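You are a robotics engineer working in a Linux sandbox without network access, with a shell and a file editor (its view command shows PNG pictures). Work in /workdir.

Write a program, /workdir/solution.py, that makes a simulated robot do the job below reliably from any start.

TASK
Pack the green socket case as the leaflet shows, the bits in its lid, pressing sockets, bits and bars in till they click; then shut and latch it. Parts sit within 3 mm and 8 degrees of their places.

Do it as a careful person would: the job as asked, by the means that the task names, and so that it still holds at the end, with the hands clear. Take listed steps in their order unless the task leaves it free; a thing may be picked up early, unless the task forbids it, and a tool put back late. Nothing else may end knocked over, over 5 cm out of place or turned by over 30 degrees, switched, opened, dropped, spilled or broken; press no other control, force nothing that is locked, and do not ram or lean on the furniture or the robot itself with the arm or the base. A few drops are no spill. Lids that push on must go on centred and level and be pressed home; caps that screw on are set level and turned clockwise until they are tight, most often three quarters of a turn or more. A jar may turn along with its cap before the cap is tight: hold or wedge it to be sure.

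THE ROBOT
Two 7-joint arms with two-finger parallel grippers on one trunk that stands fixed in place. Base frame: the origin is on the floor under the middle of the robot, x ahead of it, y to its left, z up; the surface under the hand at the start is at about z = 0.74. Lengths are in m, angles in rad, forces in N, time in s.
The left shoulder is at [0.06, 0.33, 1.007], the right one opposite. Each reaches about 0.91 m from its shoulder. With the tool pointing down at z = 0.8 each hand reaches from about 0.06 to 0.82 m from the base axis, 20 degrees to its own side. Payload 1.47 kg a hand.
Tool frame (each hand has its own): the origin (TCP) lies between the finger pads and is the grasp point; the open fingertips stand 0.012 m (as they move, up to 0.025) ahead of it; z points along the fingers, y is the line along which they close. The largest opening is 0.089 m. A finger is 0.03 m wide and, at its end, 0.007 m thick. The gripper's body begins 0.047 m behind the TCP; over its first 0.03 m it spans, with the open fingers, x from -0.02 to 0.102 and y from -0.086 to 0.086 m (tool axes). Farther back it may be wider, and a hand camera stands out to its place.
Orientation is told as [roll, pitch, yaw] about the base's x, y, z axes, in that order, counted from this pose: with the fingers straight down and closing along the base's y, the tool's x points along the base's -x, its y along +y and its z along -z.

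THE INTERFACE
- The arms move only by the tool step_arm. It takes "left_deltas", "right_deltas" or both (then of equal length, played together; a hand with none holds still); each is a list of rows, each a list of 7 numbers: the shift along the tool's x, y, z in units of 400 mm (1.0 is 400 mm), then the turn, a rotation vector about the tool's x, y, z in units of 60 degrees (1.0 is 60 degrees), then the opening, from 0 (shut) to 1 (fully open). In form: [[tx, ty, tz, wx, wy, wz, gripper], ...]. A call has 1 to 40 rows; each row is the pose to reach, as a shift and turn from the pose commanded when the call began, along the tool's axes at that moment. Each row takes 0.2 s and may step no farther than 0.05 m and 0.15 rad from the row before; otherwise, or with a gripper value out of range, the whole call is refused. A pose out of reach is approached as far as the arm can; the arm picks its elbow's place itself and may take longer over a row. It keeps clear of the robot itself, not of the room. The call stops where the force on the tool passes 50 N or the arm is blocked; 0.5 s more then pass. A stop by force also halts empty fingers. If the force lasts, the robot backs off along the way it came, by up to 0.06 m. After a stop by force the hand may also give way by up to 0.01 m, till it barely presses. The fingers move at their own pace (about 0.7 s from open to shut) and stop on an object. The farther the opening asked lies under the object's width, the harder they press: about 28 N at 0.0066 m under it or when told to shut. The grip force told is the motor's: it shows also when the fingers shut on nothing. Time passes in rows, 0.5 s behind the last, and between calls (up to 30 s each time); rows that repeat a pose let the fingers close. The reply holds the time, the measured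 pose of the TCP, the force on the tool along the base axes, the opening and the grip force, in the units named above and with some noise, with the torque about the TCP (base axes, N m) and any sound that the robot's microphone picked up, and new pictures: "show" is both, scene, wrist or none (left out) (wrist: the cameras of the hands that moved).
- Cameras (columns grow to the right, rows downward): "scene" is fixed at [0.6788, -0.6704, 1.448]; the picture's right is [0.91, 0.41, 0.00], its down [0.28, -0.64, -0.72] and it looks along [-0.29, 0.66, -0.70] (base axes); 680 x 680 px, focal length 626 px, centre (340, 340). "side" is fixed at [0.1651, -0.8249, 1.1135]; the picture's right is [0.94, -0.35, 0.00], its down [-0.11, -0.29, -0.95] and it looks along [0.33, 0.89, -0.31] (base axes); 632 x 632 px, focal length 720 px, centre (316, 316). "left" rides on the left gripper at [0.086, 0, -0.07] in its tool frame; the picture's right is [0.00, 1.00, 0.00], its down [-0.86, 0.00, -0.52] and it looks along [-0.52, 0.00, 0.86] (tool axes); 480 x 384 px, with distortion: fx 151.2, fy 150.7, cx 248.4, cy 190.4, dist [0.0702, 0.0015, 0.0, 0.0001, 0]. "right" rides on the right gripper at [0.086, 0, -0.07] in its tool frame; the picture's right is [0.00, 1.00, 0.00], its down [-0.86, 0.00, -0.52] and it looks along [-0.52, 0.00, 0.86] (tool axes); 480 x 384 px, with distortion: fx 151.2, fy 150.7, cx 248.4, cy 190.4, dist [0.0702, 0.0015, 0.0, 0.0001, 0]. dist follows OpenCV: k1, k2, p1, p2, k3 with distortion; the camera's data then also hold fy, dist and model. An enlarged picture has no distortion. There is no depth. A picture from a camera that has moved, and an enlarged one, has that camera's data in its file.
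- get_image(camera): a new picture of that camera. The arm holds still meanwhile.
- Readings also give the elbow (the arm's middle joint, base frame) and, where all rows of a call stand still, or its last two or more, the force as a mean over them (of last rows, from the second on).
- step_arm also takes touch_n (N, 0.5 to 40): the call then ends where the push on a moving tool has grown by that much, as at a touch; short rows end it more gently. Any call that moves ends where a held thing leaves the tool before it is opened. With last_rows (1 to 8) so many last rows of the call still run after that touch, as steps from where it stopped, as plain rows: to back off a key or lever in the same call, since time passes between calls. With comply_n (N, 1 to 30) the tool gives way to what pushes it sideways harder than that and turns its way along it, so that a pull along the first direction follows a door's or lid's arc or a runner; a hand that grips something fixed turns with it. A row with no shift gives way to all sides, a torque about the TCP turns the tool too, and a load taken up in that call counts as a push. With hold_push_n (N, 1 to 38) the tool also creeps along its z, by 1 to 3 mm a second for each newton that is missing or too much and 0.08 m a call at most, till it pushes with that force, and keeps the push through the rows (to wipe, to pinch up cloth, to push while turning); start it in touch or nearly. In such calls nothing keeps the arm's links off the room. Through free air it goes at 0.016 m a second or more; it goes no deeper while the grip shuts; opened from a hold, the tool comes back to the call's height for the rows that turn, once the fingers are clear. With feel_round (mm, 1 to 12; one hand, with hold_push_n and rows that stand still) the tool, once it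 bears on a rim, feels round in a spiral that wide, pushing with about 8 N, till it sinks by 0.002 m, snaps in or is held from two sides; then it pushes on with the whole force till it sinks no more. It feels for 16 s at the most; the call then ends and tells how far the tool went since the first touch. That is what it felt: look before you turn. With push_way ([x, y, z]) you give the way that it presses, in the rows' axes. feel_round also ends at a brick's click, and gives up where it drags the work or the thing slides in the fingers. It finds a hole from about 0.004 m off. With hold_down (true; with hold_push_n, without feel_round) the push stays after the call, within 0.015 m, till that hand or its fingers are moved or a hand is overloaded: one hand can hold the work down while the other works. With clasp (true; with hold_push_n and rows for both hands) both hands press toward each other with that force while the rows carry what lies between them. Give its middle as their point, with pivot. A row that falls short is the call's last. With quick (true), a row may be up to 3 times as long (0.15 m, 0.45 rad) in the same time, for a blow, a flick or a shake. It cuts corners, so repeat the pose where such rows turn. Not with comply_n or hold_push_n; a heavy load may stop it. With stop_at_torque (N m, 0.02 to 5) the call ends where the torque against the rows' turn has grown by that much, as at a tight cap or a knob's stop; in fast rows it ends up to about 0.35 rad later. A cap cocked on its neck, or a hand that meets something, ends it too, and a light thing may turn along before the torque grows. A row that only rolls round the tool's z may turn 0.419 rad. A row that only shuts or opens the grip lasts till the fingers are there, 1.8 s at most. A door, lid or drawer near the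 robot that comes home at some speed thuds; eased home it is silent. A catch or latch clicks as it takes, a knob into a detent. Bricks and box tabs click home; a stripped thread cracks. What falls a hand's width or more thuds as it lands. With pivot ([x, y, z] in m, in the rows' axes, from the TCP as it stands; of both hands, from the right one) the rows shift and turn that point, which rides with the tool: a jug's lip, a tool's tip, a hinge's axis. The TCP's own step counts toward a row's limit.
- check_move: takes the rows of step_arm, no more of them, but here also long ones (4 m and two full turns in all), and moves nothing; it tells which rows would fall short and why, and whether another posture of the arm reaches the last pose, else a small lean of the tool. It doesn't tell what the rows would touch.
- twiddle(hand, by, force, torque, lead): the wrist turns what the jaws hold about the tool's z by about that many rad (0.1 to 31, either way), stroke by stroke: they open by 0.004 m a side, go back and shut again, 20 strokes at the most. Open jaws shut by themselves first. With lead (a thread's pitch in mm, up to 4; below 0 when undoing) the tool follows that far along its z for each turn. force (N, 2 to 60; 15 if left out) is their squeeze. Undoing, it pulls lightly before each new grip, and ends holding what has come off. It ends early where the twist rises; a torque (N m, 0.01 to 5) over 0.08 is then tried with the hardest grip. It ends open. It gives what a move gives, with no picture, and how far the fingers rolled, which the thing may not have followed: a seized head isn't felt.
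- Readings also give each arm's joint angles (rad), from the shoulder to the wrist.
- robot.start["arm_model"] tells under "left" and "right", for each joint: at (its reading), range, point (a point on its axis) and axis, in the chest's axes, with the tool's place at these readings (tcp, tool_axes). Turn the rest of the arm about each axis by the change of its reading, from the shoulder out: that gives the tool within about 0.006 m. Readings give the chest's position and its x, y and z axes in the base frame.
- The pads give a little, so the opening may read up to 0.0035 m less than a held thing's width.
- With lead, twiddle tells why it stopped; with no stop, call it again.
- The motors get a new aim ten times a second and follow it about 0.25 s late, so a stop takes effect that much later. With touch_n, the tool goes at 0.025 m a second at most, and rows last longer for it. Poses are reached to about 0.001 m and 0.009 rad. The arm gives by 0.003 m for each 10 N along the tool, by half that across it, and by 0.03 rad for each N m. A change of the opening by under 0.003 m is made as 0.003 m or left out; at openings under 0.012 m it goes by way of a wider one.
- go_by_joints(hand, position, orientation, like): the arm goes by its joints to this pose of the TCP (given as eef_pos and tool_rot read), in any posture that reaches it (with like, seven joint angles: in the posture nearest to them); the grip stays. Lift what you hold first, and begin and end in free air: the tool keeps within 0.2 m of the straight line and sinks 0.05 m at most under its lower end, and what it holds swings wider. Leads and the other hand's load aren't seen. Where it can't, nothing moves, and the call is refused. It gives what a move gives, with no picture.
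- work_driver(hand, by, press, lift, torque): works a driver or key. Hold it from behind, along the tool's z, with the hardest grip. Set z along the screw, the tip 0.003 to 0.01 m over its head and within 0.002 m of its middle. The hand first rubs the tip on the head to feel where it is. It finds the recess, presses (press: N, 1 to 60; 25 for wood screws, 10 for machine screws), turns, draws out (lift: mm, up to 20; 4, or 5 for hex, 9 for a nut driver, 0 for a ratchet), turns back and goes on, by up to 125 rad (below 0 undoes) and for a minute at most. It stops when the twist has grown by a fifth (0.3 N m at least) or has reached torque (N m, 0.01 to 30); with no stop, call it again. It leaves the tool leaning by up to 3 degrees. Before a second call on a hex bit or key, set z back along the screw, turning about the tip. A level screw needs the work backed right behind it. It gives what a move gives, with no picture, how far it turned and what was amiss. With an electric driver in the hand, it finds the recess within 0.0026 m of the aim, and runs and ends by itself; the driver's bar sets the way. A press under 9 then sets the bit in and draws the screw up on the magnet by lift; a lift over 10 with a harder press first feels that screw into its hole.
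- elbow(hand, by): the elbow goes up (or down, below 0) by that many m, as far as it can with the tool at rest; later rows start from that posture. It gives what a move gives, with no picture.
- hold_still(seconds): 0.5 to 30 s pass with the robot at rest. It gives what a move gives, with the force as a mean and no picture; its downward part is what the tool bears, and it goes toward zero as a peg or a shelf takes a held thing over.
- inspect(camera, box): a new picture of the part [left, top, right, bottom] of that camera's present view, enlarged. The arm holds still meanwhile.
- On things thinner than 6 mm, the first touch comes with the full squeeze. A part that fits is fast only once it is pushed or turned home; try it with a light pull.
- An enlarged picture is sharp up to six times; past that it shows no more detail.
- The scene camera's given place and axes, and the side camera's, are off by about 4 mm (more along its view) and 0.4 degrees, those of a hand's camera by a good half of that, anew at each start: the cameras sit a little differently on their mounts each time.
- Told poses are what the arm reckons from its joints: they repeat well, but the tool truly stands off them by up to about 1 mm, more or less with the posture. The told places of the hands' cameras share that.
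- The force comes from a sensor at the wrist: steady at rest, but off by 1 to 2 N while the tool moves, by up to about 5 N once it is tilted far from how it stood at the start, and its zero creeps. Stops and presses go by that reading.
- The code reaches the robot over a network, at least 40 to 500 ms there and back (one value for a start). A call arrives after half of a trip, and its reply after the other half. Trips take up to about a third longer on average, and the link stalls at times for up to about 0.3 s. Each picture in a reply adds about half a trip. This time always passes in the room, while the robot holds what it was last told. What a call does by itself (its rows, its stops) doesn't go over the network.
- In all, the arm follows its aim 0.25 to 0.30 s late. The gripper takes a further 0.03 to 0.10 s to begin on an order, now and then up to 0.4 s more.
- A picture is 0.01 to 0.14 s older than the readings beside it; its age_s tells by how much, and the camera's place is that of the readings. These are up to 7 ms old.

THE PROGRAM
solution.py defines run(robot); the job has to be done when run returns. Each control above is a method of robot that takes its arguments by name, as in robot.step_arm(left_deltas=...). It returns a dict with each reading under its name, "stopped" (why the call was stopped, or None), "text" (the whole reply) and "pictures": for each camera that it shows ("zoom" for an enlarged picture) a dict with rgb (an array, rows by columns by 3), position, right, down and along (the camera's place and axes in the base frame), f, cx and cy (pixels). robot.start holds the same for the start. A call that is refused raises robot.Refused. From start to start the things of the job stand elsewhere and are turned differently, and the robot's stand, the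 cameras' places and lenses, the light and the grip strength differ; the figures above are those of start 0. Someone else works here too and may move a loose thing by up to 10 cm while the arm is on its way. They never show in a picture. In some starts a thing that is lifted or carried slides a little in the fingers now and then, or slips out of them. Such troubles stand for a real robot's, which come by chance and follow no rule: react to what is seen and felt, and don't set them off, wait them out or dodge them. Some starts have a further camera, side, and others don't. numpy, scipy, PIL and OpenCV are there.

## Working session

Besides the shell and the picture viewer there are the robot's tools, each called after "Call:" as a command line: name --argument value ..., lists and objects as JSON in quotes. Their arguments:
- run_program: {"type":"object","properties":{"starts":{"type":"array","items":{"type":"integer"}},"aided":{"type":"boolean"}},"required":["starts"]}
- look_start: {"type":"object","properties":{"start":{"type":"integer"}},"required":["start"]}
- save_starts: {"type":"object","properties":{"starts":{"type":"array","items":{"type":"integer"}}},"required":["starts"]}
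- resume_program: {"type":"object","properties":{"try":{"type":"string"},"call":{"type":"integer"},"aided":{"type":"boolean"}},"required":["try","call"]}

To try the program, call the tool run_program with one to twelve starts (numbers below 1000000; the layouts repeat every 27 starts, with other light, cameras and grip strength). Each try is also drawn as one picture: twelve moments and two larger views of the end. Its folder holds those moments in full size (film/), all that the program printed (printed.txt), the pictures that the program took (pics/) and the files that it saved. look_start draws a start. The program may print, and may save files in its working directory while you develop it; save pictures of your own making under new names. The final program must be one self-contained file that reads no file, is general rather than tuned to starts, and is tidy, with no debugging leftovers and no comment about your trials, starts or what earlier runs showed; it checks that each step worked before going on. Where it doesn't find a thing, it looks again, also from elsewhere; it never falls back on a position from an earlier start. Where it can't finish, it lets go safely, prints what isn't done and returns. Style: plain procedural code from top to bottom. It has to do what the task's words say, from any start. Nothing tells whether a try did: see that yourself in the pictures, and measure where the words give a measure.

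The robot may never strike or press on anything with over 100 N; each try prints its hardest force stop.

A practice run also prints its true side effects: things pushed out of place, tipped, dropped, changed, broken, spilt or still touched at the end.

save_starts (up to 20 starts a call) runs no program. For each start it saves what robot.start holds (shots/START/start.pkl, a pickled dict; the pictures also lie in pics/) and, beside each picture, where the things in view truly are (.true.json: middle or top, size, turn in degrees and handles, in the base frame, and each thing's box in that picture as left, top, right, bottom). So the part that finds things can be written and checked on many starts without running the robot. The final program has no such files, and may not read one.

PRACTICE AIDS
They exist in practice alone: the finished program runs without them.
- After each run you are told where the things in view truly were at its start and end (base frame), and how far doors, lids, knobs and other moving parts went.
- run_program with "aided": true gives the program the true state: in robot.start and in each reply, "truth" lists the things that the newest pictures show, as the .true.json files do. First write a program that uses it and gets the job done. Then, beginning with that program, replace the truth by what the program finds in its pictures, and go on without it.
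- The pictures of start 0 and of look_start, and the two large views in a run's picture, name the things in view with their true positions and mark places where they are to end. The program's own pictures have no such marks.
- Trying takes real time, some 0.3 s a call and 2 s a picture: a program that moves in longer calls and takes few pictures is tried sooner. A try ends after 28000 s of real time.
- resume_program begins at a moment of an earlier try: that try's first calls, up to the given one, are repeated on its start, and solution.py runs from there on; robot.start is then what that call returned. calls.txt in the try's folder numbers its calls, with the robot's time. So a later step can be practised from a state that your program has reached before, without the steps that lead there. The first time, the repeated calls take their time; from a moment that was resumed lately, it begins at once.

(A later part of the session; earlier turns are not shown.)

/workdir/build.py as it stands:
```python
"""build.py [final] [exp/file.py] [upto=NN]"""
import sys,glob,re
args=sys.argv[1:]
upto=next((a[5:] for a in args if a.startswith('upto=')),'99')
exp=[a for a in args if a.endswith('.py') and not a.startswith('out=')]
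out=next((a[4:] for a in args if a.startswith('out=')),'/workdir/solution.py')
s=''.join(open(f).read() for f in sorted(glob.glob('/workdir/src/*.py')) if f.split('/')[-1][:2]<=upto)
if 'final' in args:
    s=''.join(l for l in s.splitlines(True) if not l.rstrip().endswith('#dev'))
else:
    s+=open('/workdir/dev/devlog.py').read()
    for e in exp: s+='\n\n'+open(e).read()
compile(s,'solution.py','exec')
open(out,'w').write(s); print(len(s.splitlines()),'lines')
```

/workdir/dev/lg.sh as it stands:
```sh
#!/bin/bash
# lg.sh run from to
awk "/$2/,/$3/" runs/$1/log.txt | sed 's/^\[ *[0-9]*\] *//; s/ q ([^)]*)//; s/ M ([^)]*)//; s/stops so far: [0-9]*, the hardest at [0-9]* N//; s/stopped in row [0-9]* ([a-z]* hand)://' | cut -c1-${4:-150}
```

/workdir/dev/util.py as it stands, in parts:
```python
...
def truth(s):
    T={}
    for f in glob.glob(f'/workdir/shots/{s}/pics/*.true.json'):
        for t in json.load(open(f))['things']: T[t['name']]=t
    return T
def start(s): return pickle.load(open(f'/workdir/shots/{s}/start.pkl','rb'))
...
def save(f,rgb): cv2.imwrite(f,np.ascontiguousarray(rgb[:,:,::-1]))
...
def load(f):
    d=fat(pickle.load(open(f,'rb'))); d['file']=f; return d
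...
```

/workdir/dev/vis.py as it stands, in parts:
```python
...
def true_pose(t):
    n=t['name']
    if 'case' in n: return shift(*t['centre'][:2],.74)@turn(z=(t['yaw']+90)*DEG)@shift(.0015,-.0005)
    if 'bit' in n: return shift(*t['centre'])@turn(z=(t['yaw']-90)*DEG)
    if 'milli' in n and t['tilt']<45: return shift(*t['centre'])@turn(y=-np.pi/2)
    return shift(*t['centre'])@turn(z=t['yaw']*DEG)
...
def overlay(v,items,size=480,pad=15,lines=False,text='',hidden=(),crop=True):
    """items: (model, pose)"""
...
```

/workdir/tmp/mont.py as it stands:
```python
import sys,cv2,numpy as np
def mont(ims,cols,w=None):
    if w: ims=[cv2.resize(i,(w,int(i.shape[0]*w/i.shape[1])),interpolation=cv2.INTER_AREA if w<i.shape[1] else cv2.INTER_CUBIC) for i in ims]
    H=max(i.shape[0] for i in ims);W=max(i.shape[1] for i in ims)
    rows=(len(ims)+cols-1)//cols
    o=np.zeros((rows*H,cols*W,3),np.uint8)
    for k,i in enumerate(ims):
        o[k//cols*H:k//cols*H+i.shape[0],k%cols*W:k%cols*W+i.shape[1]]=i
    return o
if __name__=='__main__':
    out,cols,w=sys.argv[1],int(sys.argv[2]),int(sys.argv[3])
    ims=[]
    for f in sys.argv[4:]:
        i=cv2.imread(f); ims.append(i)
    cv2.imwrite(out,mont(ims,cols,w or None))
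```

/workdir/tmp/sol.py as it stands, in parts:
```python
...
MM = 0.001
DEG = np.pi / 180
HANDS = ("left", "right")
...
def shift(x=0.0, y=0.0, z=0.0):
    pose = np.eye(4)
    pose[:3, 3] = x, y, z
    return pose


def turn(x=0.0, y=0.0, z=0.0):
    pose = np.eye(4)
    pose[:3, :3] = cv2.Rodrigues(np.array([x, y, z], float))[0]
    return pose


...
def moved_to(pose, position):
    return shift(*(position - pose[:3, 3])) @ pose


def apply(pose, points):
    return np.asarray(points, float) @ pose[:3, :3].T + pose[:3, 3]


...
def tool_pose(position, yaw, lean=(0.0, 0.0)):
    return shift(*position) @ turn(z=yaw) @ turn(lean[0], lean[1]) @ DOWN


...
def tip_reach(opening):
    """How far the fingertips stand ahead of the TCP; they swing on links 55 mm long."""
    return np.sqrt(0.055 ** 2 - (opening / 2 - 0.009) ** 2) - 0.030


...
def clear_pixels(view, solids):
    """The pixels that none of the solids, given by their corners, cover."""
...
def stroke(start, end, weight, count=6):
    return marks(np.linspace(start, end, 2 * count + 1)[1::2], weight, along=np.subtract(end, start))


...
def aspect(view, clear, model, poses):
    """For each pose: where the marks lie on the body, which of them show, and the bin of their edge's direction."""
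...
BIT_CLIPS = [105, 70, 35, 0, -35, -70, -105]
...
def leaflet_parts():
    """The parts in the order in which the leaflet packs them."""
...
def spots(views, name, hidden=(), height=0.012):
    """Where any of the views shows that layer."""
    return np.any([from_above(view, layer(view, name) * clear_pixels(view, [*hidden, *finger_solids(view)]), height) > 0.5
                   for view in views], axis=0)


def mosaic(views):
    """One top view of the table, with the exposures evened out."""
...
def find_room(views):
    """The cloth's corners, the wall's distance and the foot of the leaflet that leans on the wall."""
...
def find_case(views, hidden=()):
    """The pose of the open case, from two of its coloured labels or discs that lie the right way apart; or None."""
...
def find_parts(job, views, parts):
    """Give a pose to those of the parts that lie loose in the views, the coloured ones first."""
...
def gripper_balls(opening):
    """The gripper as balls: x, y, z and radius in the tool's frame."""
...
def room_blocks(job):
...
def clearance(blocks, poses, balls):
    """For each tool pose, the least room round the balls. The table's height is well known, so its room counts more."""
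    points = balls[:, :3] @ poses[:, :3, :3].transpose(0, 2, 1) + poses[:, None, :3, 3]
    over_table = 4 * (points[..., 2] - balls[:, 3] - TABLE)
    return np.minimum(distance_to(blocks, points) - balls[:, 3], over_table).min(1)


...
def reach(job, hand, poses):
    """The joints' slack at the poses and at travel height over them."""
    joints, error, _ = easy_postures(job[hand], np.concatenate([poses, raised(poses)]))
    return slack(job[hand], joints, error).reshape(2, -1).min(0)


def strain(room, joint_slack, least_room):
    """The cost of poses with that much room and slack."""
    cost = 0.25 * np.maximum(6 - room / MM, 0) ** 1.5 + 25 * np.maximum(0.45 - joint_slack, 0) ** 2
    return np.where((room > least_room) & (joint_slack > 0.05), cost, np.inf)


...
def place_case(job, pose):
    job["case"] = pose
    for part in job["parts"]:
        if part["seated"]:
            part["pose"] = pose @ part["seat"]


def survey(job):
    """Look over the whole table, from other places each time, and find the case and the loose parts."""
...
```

View /workdir/tmp/c1.png

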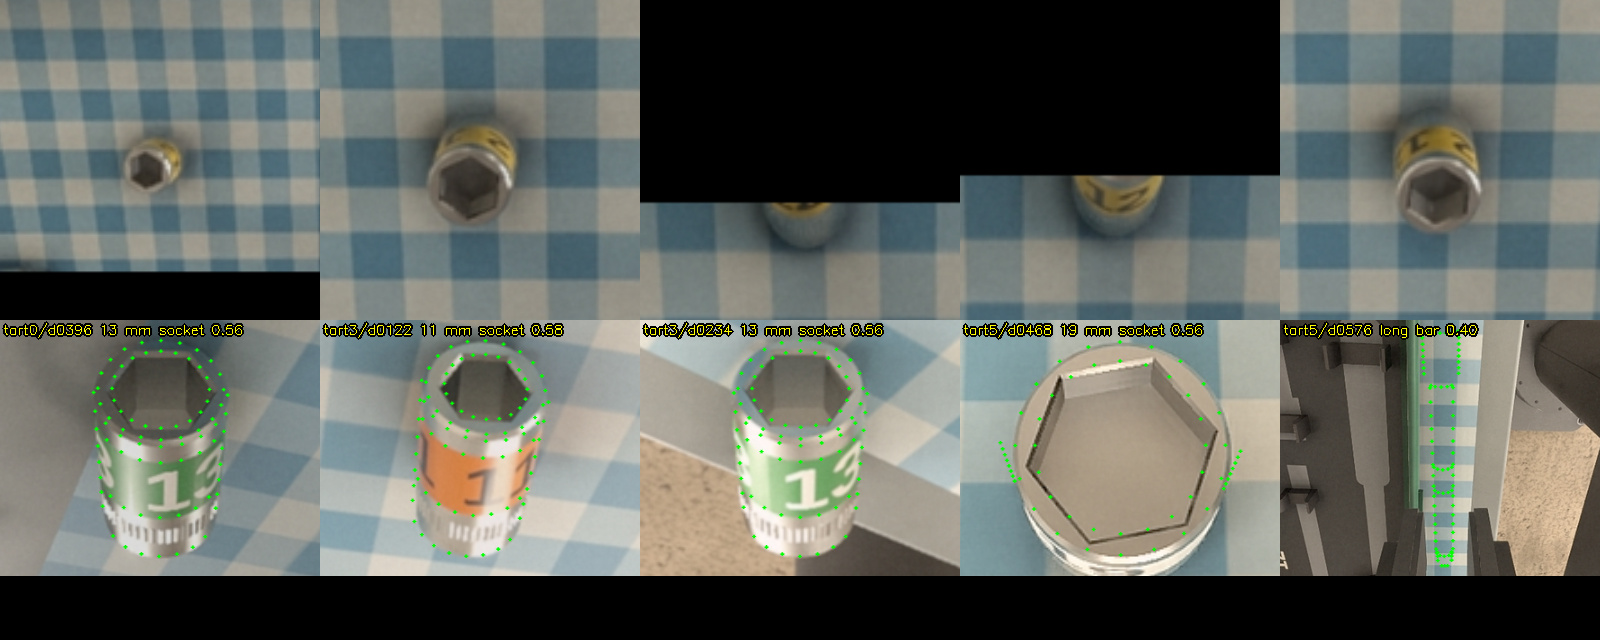

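```bash
cd /workdir; cat exp/lid2.py exp/latch2.py tmp/l1.py
```

```text
def run(robot):
    job = begin0(robot); robot = job["robot"]
    robot.get_image(camera="scene"); C = caseT(job)
    go0(job, "right", tool_pose([0.33, -0.45, 1.0], -2.0))
    h = "left"
    def flap(lid, fold): return C @ shift(0.078, 0, 0.027) @ turn(y=-lid * DEG) @ shift(0.158, 0, -0.0045) @ turn(y=-fold * DEG)
    def tool(p, roll, w, depth, side): return shift(*p) @ turn(z=heading(C[:, 0])) @ turn(y=-roll * DEG) @ shift(side, 0, tip_reach(w) - depth) @ tool_pose([0, 0, 0], np.pi / 2)
    def shot(tag): fixshot(job, "side", apply(job[h]["pose"], [0, 0, .02]), 0.055, tag)
    w = 0.048
    lift = lambda fold, press=0.002: tool(apply(flap(0, fold), [0.0275, 0, -0.0055]), 0, w, 0.013, -w / 2 - press)
    go0(job, h, shift(z=0.06) @ lift(20, -0.003), w); settle(job, h, lift(20, -0.003)); shot("down")
    play(job, h, [lift(20, 0), lift(20)]); play(job, h, [lift(f) for f in range(25, 41, 5)]); shot("f40"); play(job, h, [lift(f, 0.002 * (75 - f) / 35) for f in range(45, 76, 5)]); shot("f75")
    def swing(lid): 
        fold = np.interp(lid, [0, 140], [75, 5]); roll = np.interp(lid, [0, 140], [-8, 52])
        return tool(apply(flap(lid, fold), [0.025, 0, 0]), roll, 0.01, 0.010, 0)
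    go0(job, h, swing(0), pace=0.01); play(job, h, [job[h]["aim"]], 0.0); shot("pinch"); tipshot(job, h, "w", 0.05)
    for a in range(0, 140, 20):
        play(job, h, [swing(a + b) for b in (4, 8, 12, 16, 20, 20)])
        if a in (20, 60, 100, 120): shot("s%d" % (a + 20)); log(tr(job, "green socket"))
    def lower(lid): return tool(apply(flap(lid, -3), [0.025, 0, 0.0045]), 52, 0.022, 0.010, 0.011)
    play(job, h, [swing(140)], 0.014); play(job, h, line(swing(140), lower(140), 0.002), 0.022); shot("fork")
    for a in range(140, 180, 10):
        play(job, h, [lower(a + b) for b in (2, 4, 6, 8, 10, 10)], touch_n=10); shot("l%d" % (a + 10))
    play(job, h, [lower(181)]); go0(job, h, job[h]["aim"] @ shift(z=-0.03), pace=0.005); shot("out")
    log(tr(job, "green socket"))
def both(job, poses, **k):
    rows = {}
    for h in HANDS:
        c = inverse(job[h]["aim"]) @ poses[h]; job[h]["aim"] = poses[h]
        rows[h + "_deltas"] = [[*map(float, c[:3, 3] / 0.4), *map(float, rotation_vector(c) / (60 * DEG)), job[h]["opening"] / FULL_OPENING]] * 2
    r = job["robot"].step_arm(**rows, **k); note_readings(job, r); job["heard"] = r["text"]
    for h in HANDS: log_move(job, h, r, 2, k)
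def run(robot):
    job = begin0(robot); robot = job["robot"]
    robot.get_image(camera="scene"); C = caseT(job); yaw = heading(C[:, 0])
    h = "left"; job[h]["opening"] = 0
    P = at(job, h, apply(C, [-0.092 - 0.016, 0, 0.002]), yaw, 0)
    go0(job, h, shift(-0.004, 0, 0.05) @ P); go0(job, h, shift(-0.004, 0, 0.004) @ P, pace=0.01); go0(job, h, P, pace=0.002)
    for i in range(18):
        poses = {}
        for hh, s in (("left", 1), ("right", -1)):
            d = s * C[:3, 0]; f = job[hh]["force"]; lat = f - d * (f @ d)
            w = d + 0.7 * (give(job[hh], d) - d) if -f @ d > 3 else d
            poses[hh] = shift(*(lat * 0.0002 + w * 0.002)) @ job[hh]["aim"]
        both(job, poses)
        if "heard" in job["heard"] or norm(job[h]["force"]) > 40: break
    fixshot(job, "side", apply(C, [-.085, 0, .025]), 0.04, "end")
    both(job, {hh: shift(*(s * 0.004 * C[:3, 0])) @ job[hh]["pose"] for hh, s in (("left", -1), ("right", 1))})
    up(job, h); up(job, "right"); tipshot(job, h, "w", 0.05); fixshot(job, "side", apply(C, [-.085, 0, .025]), 0.04, "end")
    log(tr(job, "green socket"))
import sys; sys.path.insert(0,'/workdir/dev')
from vis import *
def mkjob(s):
    st=start(s); chest=shift(*st['chest position']); chest[:3,:3]=np.array(st['chest axes']).T
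    return {h:{'chest':chest,'model':{k:np.array(v,float) for k,v in st['arm_model'][h].items()}} for h in HANDS}
for s in range(27):
    job=mkjob(s); C=true_pose(truth(s)['green socket case'])
    def flap(lid, fold): return C @ shift(0.078, 0, 0.027) @ turn(y=-lid * DEG) @ shift(0.158, 0, -0.0045) @ turn(y=-fold * DEG)
    def tool(p, roll, w, depth, side,yaw,pitch): return shift(*p) @ turn(z=heading(C[:, 0])) @ turn(y=-roll * DEG) @ shift(side) @ tool_pose([0, 0, 0], yaw*DEG,(0,pitch*DEG))@shift(z=depth-tip_reach(w))
    R=[]
    for h in HANDS:
        for yaw in (90,-90):
            for pitch in (0,20,-20,40,-35):
                P=np.array([tool(apply(flap(l,np.interp(l,[0,140],[75,5])),[.025,0,0]),np.interp(l,[0,140],[-8,52]),.01,.01,0,yaw,pitch) for l in range(0,181,20)])
                q,e,_=easy_postures(job[h],P); k=slack(job[h],q,e); R.append((round(k.min(),2),int(k.argmin()),h[0],yaw,pitch))
    print(s,C[:2,3]*100,'upright',*max(r for r in R if r[4]==0),' best',*max(R))
```

```bash
cd /workdir; cat exp/latch1.py; timeout 200 python3 tmp/l1.py; python3 - <<'E'
import sys; sys.path.insert(0,'/workdir/dev')
from util import *
import collections
c=collections.Counter()
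for s in range(27):
    T=truth(s)
    for n,t in T.items():
        if 'milli' in n: c[round(t.get('tilt',0)/30)*30]+=1
    print(s,round(T['green socket case']['yaw']+90),end=' | ')
print(c)
E
```

```text
def run(robot):
    job = begin0(robot); robot = job["robot"]
    robot.get_image(camera="scene"); C = caseT(job); yaw = heading(C[:, 0])
    h = "left"
    def pose(a):
        p = apply(C @ shift(-0.079, 0, 0.0315) @ turn(y=-a * DEG), [-0.020, 0, 0.0055])
        return tool_pose(p, yaw, (0, -8 * DEG)) @ shift(0.012, 0, -tip_reach(0) + 0.004)
    go0(job, h, shift(z=0.05) @ pose(0), 0.0)
    B = at(job, "right", apply(C, [0.082 + 0.016, 0, 0.01]), yaw + np.pi, 0.06)
    go0(job, "right", shift(0.01, 0, 0.08) @ B, 0.06); go0(job, "right", shift(0.01) @ B, pace=0.015); go0(job, "right", shift(-0.005) @ B, pace=0.001, touch_n=1.5); log("stop at", fmt(apply(inverse(C), job["right"]["pose"][:3, 3])))
    settle(job, h, pose(-25))
    for a in range(-15, 86, 10):
        play(job, h, [pose(a - 5), pose(a), pose(a)])
        if a in (25, 55, 75): fixshot(job, "side", apply(C, [-.085, 0, .025]), 0.04, "s%d" % a)
    fixshot(job, "side", apply(C, [-.085, 0, .025]), 0.04, "s85")
    gsteps(job, h, 22, 0.001, 35, d=C[:3, 0], stop=False); fixshot(job, "side", apply(C, [-.085, 0, .025]), 0.04, "end")
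    relax(job, h); go0(job, h, shift(-0.015) @ job[h]["aim"]); up(job, h); tipshot(job, h, "w", 0.05); fixshot(job, "side", apply(C, [-.085, 0, .025]), 0.04, "end")
    log(tr(job, "green socket"))
0 [44.85  3.96] upright -0.05 0 l 90 0  best 0.6 0 l 90 20
1 [48.95  4.95] upright -1.0 0 r 90 0  best 0.16 9 l -90 -35
2 [47.44 11.23] upright -1.0 0 r 90 0  best 0.39 0 r -90 40
3 [49.65 10.44] upright -1.0 0 r 90 0  best -0.02 6 l 90 40
4 [49.25 -1.64] upright -1.0 0 r 90 0  best 0.22 0 l 90 40
5 [38.25 -0.56] upright 0.69 0 r -90 0  best 0.76 8 r -90 20
6 [52.64 -9.67] upright -1.0 0 r 90 0  best 0.17 0 r 90 -35
7 [ 44.05 -10.05] upright 0.5 0 r -90 0  best 0.5 0 r -90 0
8 [45.15 -4.04] upright -1.0 0 r 90 0  best 0.42 0 r -90 20
9 [50.25  2.46] upright -1.0 0 r 90 0  best 0.19 9 l 90 40
10 [50.65  7.54] upright -1.0 0 r 90 0  best -1.0 0 r 90 40
11 [49.75 -5.36] upright -1.0 0 r 90 0  best 0.18 9 r 90 -35
12 [41.35  4.74] upright 0.52 0 l 90 0  best 0.64 0 r -90 20
13 [46.54 -5.38] upright 0.27 0 r -90 0  best 0.74 0 r -90 20
14 [50.95  3.94] upright -1.0 0 r 90 0  best -1.0 0 r 90 40
15 [46.64 11.43] upright -1.0 0 r 90 0  best 0.41 9 r -90 40
16 [44.05 -5.05] upright 0.22 0 r -90 0  best 0.6 9 r -90 20
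17 [43.85 -4.45] upright 0.16 0 r -90 0  best 0.59 9 r -90 20
18 [51.75 -4.34] upright -1.0 0 r 90 0  best -1.0 0 r 90 40
19 [43.05 -1.45] upright 0.06 0 r 90 0  best 0.64 0 r -90 20
20 [48.95 -0.05] upright -1.0 0 r 90 0  best 0.2 0 r -90 40
21 [41.35  6.17] upright 0.74 0 l 90 0  best 0.74 0 l 90 0
22 [44.95 -8.65] upright 0.35 0 r -90 0  best 0.35 0 r -90 0
23 [49.45 -3.04] upright -1.0 0 r 90 0  best 0.05 0 l 90 40
24 [ 39.05 -11.46] upright 0.48 8 r -90 0  best 0.69 0 r -90 -20
25 [44.05  9.95] upright 0.5 0 l 90 0  best 0.5 0 l 90 0
26 [51.85 -0.05] upright -1.0 0 r 90 0  best -1.0 0 r 90 40
0 2 | 1 0 | 2 -7 | 3 -4 | 4 2 | 5 -2 | 6 -7 | 7 0 | 8 3 | 9 3 | 10 -3 | 11 -2 | 12 -2 | 13 -11 | 14 -3 | 15 -6 | 16 0 | 17 1 | 18 3 | 19 0 | 20 0 | 21 7 | 22 -1 | 23 2 | 24 -3 | 25 0 | 26 0 | Counter({90: 189, 0: 27})
```

```bash
cd /workdir; ls runs/013*/ | head -30; python3 tmp/mont.py tmp/c1.png 4 400 $(ls runs/013*/film/*side* 2>/dev/null | head -12) 2>/dev/null || ls runs/013*/film
```

```text
calls.txt
d0008_down.pkl
d0011_f40.pkl
d0013_f75.pkl
d0016_pinch.pkl
d0017_w.pkl
d0020_s40.pkl
d0023_s80.pkl
d0026_s120.pkl
d0028_s140.pkl
d0031_fork.pkl
d0033_l150.pkl
d0035_l160.pkl
d0037_l170.pkl
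d0039_l180.pkl
d0042_out.pkl
film
film.png
pics
printed.txt
solution.py
00_177s.png
01_178s.png
02_178s.png
03_188s.png
04_188s.png
05_198s.png
06_198s.png
07_210s.png
08_210s.png
09_223s.png
10_223s.png
11_228s.png
```

```bash
cd /workdir
cat > src/80_closing.py <<'E'


# ---------------------------------------------------------------- shutting and latching the case

def on_flap(case, lid, fold, point):
    """A point of the latch flap, in mm from its pivot, with the lid swung and the flap folded up by these degrees."""
    pivot = case @ shift(0.078, 0, 0.027) @ turn(y=-lid * DEG) @ shift(0.158, 0, -0.0045)
    return apply(pivot @ turn(y=-fold * DEG), np.multiply(point, MM))


def lid_strokes(case, yaw, pitch, first_roll):
    """Tool poses that fold the flap up with one pad, swing the lid over by it, and lower the lid on one finger."""
    def tool(point, roll, opening, depth, aside):
        depth = (depth - 11 * np.sin(abs(pitch) * DEG)) / np.cos(pitch * DEG)
        stance = tool_pose((aside * MM, 0, 0), yaw * DEG, (0, pitch * DEG))
        return moved_to(case, point) @ turn(y=-roll * DEG) @ stance @ shift(z=depth * MM - tip_reach(opening * MM))

    folds = [(20, -5), (20, 0), *[(fold, np.interp(fold, (40, 75), (2, 0))) for fold in range(20, 76, 5)]]
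    fold_up = [tool(on_flap(case, 0, fold, (27.5, 0, -5.5)), first_roll, 48, 13, -24 - press) for fold, press in folds]
    rolls = [(lid, np.interp(lid, (30, 140), (first_roll, 52))) for lid in range(0, 141, 4)]
    swing_over = [tool(on_flap(case, lid, min(78, 93 + roll - lid), (25, 0, 0)), roll, 10, 10, 0) for lid, roll in rolls]
    lower = [tool(on_flap(case, lid, -3, (25, 0, 4.5)), 52, 22, 10, 11)
             for lid in [*range(140, 174, 2), *np.arange(174, 182, 0.5)]]
    return fold_up, swing_over, lower


def lid_stance(job, case):
    """The hand and the stance with which the lid is shut most easily, and the cost."""
    options = []
    for stance in itertools.product((90, -90), (0, 20, -20, 35, -35), (0, 6, 12)):
        poses = np.array([pose for stroke in lid_strokes(case, *stance) for pose in stroke[::6]])
        room = clearance(room_blocks(job), poses, gripper_balls(0.048)).min()
        for hand in HANDS:
            cost = strain(room, reach(job, hand, poses).min(), 0.005) + abs(stance[1]) / 20 + stance[2] / 12
            options.append((cost, hand, stance))
    return min(options)
E
cat > tmp/l2.py <<'E'
import sys; sys.path.insert(0,'/workdir/dev')
from vis import *
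def mkjob(s):
    st=start(s); chest=shift(*st['chest position']); chest[:3,:3]=np.array(st['chest axes']).T
    return {h:{'chest':chest,'model':{k:np.array(v,float) for k,v in st['arm_model'][h].items()}} for h in HANDS}
for s in range(27):
    job=mkjob(s); C=true_pose(truth(s)['green socket case']); job['room']={'wall':C[0,3]+.365,'leaflet':None}
    t=time.time(); r=lid_stance(job,C)
    seats=np.array([[C@tool_pose((.1575,y*MM,.036),a) for y in BIT_CLIPS] for a in (0,np.pi)])
    k=np.max([reach(job,h,S) for h in HANDS for S in seats],0)
    print(s,C[:2,3]*100,'%.2f'%r[0],*r[1:],'%.1fs'%(time.time()-t),'bit slack %.2f'%k.min())
E
timeout 500 python3 tmp/l2.py; grep survey runs/016_start[035]/log.txt | awk '!a[$1]++' | cut -c1-330 | sed 's/np.float64//g' | awk -F: '!a[$1]++'
```

```text
0 [44.85  3.96] 0.00 left (90, 0, 0) 0.5s bit slack 0.99
1 [48.95  4.95] 0.60 left (90, 0, 6) 0.5s bit slack 0.77
2 [47.44 11.23] 0.02 left (90, 0, 0) 0.5s bit slack 0.94
3 [49.65 10.44] 0.50 left (90, 0, 6) 0.5s bit slack 0.77
4 [49.25 -1.64] 1.00 right (-90, 0, 12) 0.5s bit slack 0.74
5 [38.25 -0.56] 0.00 left (90, 0, 0) 0.4s bit slack 1.31
6 [52.64 -9.67] 1.00 right (-90, 0, 12) 0.5s bit slack 0.30
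7 [ 44.05 -10.05] 0.00 right (-90, 0, 0) 0.5s bit slack 1.02
8 [45.15 -4.04] 0.06 right (-90, 0, 0) 0.5s bit slack 0.97
9 [50.25  2.46] 1.00 left (90, 0, 12) 0.5s bit slack 0.61
10 [50.65  7.54] 1.00 left (90, 0, 12) 0.5s bit slack 0.63
11 [49.75 -5.36] 0.75 right (-90, 0, 6) 0.5s bit slack 0.68
12 [41.35  4.74] 0.00 left (90, 0, 0) 0.4s bit slack 1.17
13 [46.54 -5.38] 0.00 right (-90, 0, 0) 0.5s bit slack 0.84
14 [50.95  3.94] 1.27 left (90, 0, 12) 0.5s bit slack 0.59
15 [46.64 11.43] 0.00 left (90, 0, 0) 0.4s bit slack 0.96
16 [44.05 -5.05] 0.00 right (-90, 0, 0) 0.4s bit slack 1.06
17 [43.85 -4.45] 0.00 right (-90, 0, 0) 0.5s bit slack 1.05
18 [51.75 -4.34] 1.94 right (-90, 0, 12) 0.5s bit slack 0.50
19 [43.05 -1.45] 0.00 right (-90, 0, 0) 0.5s bit slack 1.11
20 [48.95 -0.05] 1.02 right (-90, 0, 12) 0.5s bit slack 0.72
21 [41.35  6.17] 0.00 left (90, 0, 0) 0.4s bit slack 1.14
22 [44.95 -8.65] 0.00 right (-90, 0, 0) 0.5s bit slack 1.00
23 [49.45 -3.04] 1.00 right (-90, 0, 12) 0.5s bit slack 0.73
24 [ 39.05 -11.46] 0.00 right (-90, 0, 0) 0.4s bit slack 1.27
25 [44.05  9.95] 0.00 left (90, 0, 0) 0.4s bit slack 1.03
26 [51.85 -0.05] 2.00 left (-90, -20, 12) 0.5s bit slack 0.47
runs/016_start0/log.txt:[  54] survey {'cloth': (array([ 0.324, -0.33 ,  0.74 ]), array([0.678, 0.43 , 0.74 ])), 'wall': (0.7980000000000005), 'leaflet': ((0.6740000000000004), (-0.10199999999999954))} (448.7 40.4 740.0) []
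runs/016_start3/log.txt:[  58] survey {'cloth': (array([ 0.372, -0.278,  0.74 ]), array([0.726, 0.478, 0.74 ])), 'wall': (0.8540000000000005), 'leaflet': ((0.7760000000000005), (-0.043999999999999484))} (495.9 104.0 740.0) []
runs/016_start5/log.txt:[  59] survey {'cloth': (array([ 0.274, -0.378,  0.74 ]), array([0.628, 0.38 , 0.74 ])), 'wall': (0.7480000000000004), 'leaflet': ((0.6500000000000004), (-0.1619999999999996))} (380.0 -5.7 740.0) []
```

```bash
cd /workdir; grep -E '^\[ *[0-9]*\] white' runs/016_start5/log.txt | head -3 | cut -c1-260;  grep -E '^\[ *[0-9]*\] white' runs/016_start0/log.txt | head -2 | cut -c1-260; cat > tmp/c3.py <<'E'
import sys; sys.path.insert(0,'/workdir/dev')
from vis import *
ims=[]
for f in sorted(glob.glob('/workdir/runs/016_start5/*survey.pkl'))[1:3]+sorted(glob.glob('/workdir/runs/016_start0/*survey.pkl'))[1:2]:
    d=load(f)
    for v in d['views']: v['layers']={}
    m=np.uint8(np.clip(mosaic(d['views'])['rgb'],0,255))[::-1,::-1][100:,90:-90]
    b=np.uint8(spots(d['views'],'busy')*255)[::-1,::-1][100:,90:-90]
    ims+=[m,np.dstack([b]*3)]
save('/workdir/tmp/c1.png',mont(ims,2,720))
E
timeout 200 python3 tmp/c3.py
```

```text
[  59] white white bit@4 0.73 19 mm socket@5 0.71 short bar@3 0.70 19 mm socket@5 0.69 short bar@3 0.66 white bit@4 0.65 long bar@2 0.61 19 mm socket@7 0.58 white bit@3 0.55
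[ 626] white 19 mm socket@6 0.69 short bar@4 0.68 white bit@7 0.67 white bit@7 0.67 white bit@0 0.67 19 mm socket@6 0.65 short bar@4 0.64 19 mm socket@5 0.62 white bit@1 0.59
[ 722] white white bit@6 0.67 short bar@4 0.63 long bar@2 0.61 white bit@4 0.59 long bar@1 0.56 short bar@2 0.56 short bar@4 0.56 white bit@3 0.54 white bit@2 0.50
[  54] white white bit@3 0.65 19 mm socket@2 0.64 long bar@0 0.64 long bar@0 0.62 white bit@3 0.60 short bar@4 0.58 19 mm socket@2 0.56 white bit@4 0.55 short bar@4 0.54
[ 198] white white bit@5 0.73 long bar@1 0.67 long bar@1 0.65 19 mm socket@2 0.64 white bit@1 0.62 white bit@4 0.61 short bar@5 0.60 short bar@5 0.57 white bit@4 0.56
```

View /workdir/tmp/c1.png

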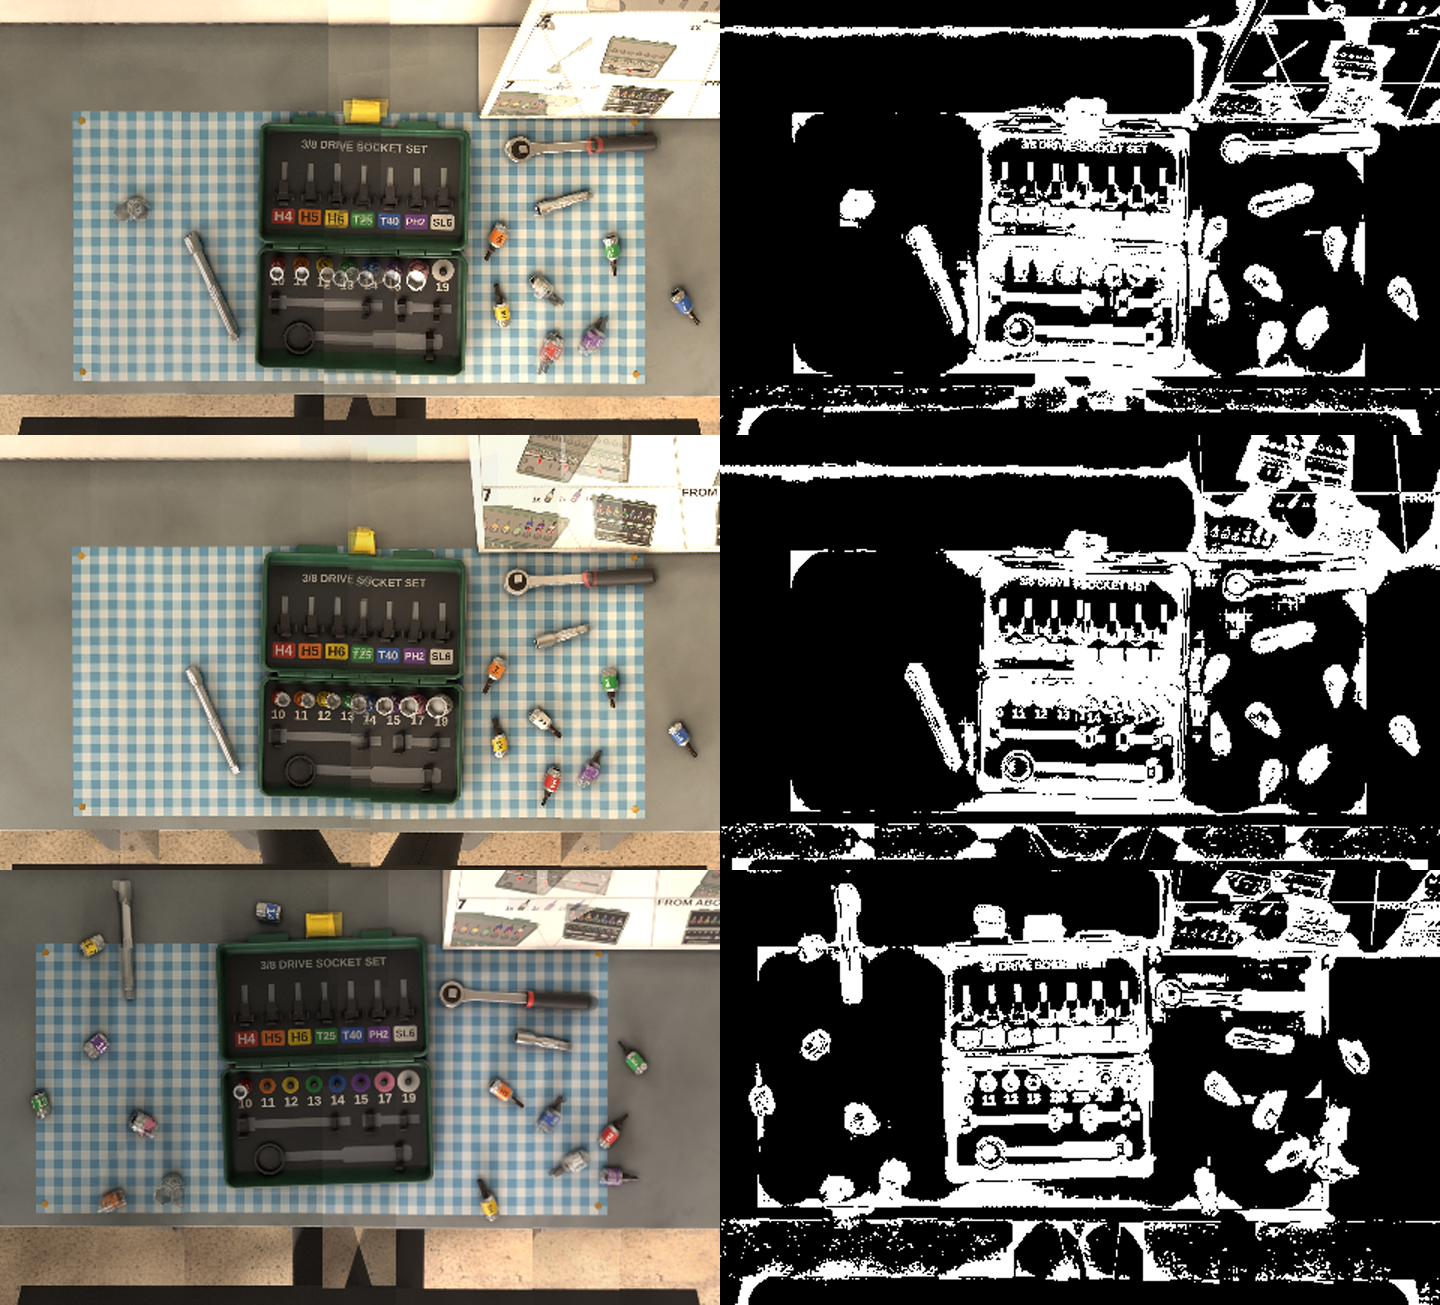

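```bash
cd /workdir; cat > tmp/c4.py <<'E'
import sys; sys.path.insert(0,'/workdir/dev')
from vis import *
R=[]
orig=sol.fit_lying
def spy(views,part,point,hidden,*a):
    pose,score=orig(views,part,point,hidden,*a)
    if part['colour']=='white' and score>.45:
        v=max(views,key=lambda v:aspect(v,clear_pixels(v,hidden),part['model'],pose[None])[1].sum())
        R.append((score,overlay(v,[(part['model'],pose)],200,hidden=hidden,text=f"{part['name']} {score:.2f}")))
    return pose,score
sol.fit_lying=spy; sol.log=lambda *a:None
ims=[]
for s,k,n in [(5,1,7),(5,2,8),(0,1,1)]:
    F=sorted(glob.glob(f'/workdir/runs/016_start{s}/*survey.pkl'))
    d=load(F[0])
    for v in d['views']: v['layers']={}
    job={'room':find_room(d['views']),'parts':leaflet_parts()}
    d=load(F[k])
    for v in d['views']: v['layers']={}
    job['case']=find_case(d['views']); R.clear()
    for p in job['parts'][:n]: p['seated']=True
    place_case(job,job['case'])
    find_parts(job,d['views'],job['parts'][n:])
    r=[i for _,i in sorted(R,key=lambda a:-a[0])[:16]]; ims+=r+[r[0]*0]*(16-len(r))
save('/workdir/tmp/c1.png',mont(ims,8))
E
timeout 400 python3 tmp/c4.py
```

```text
(no output)
```

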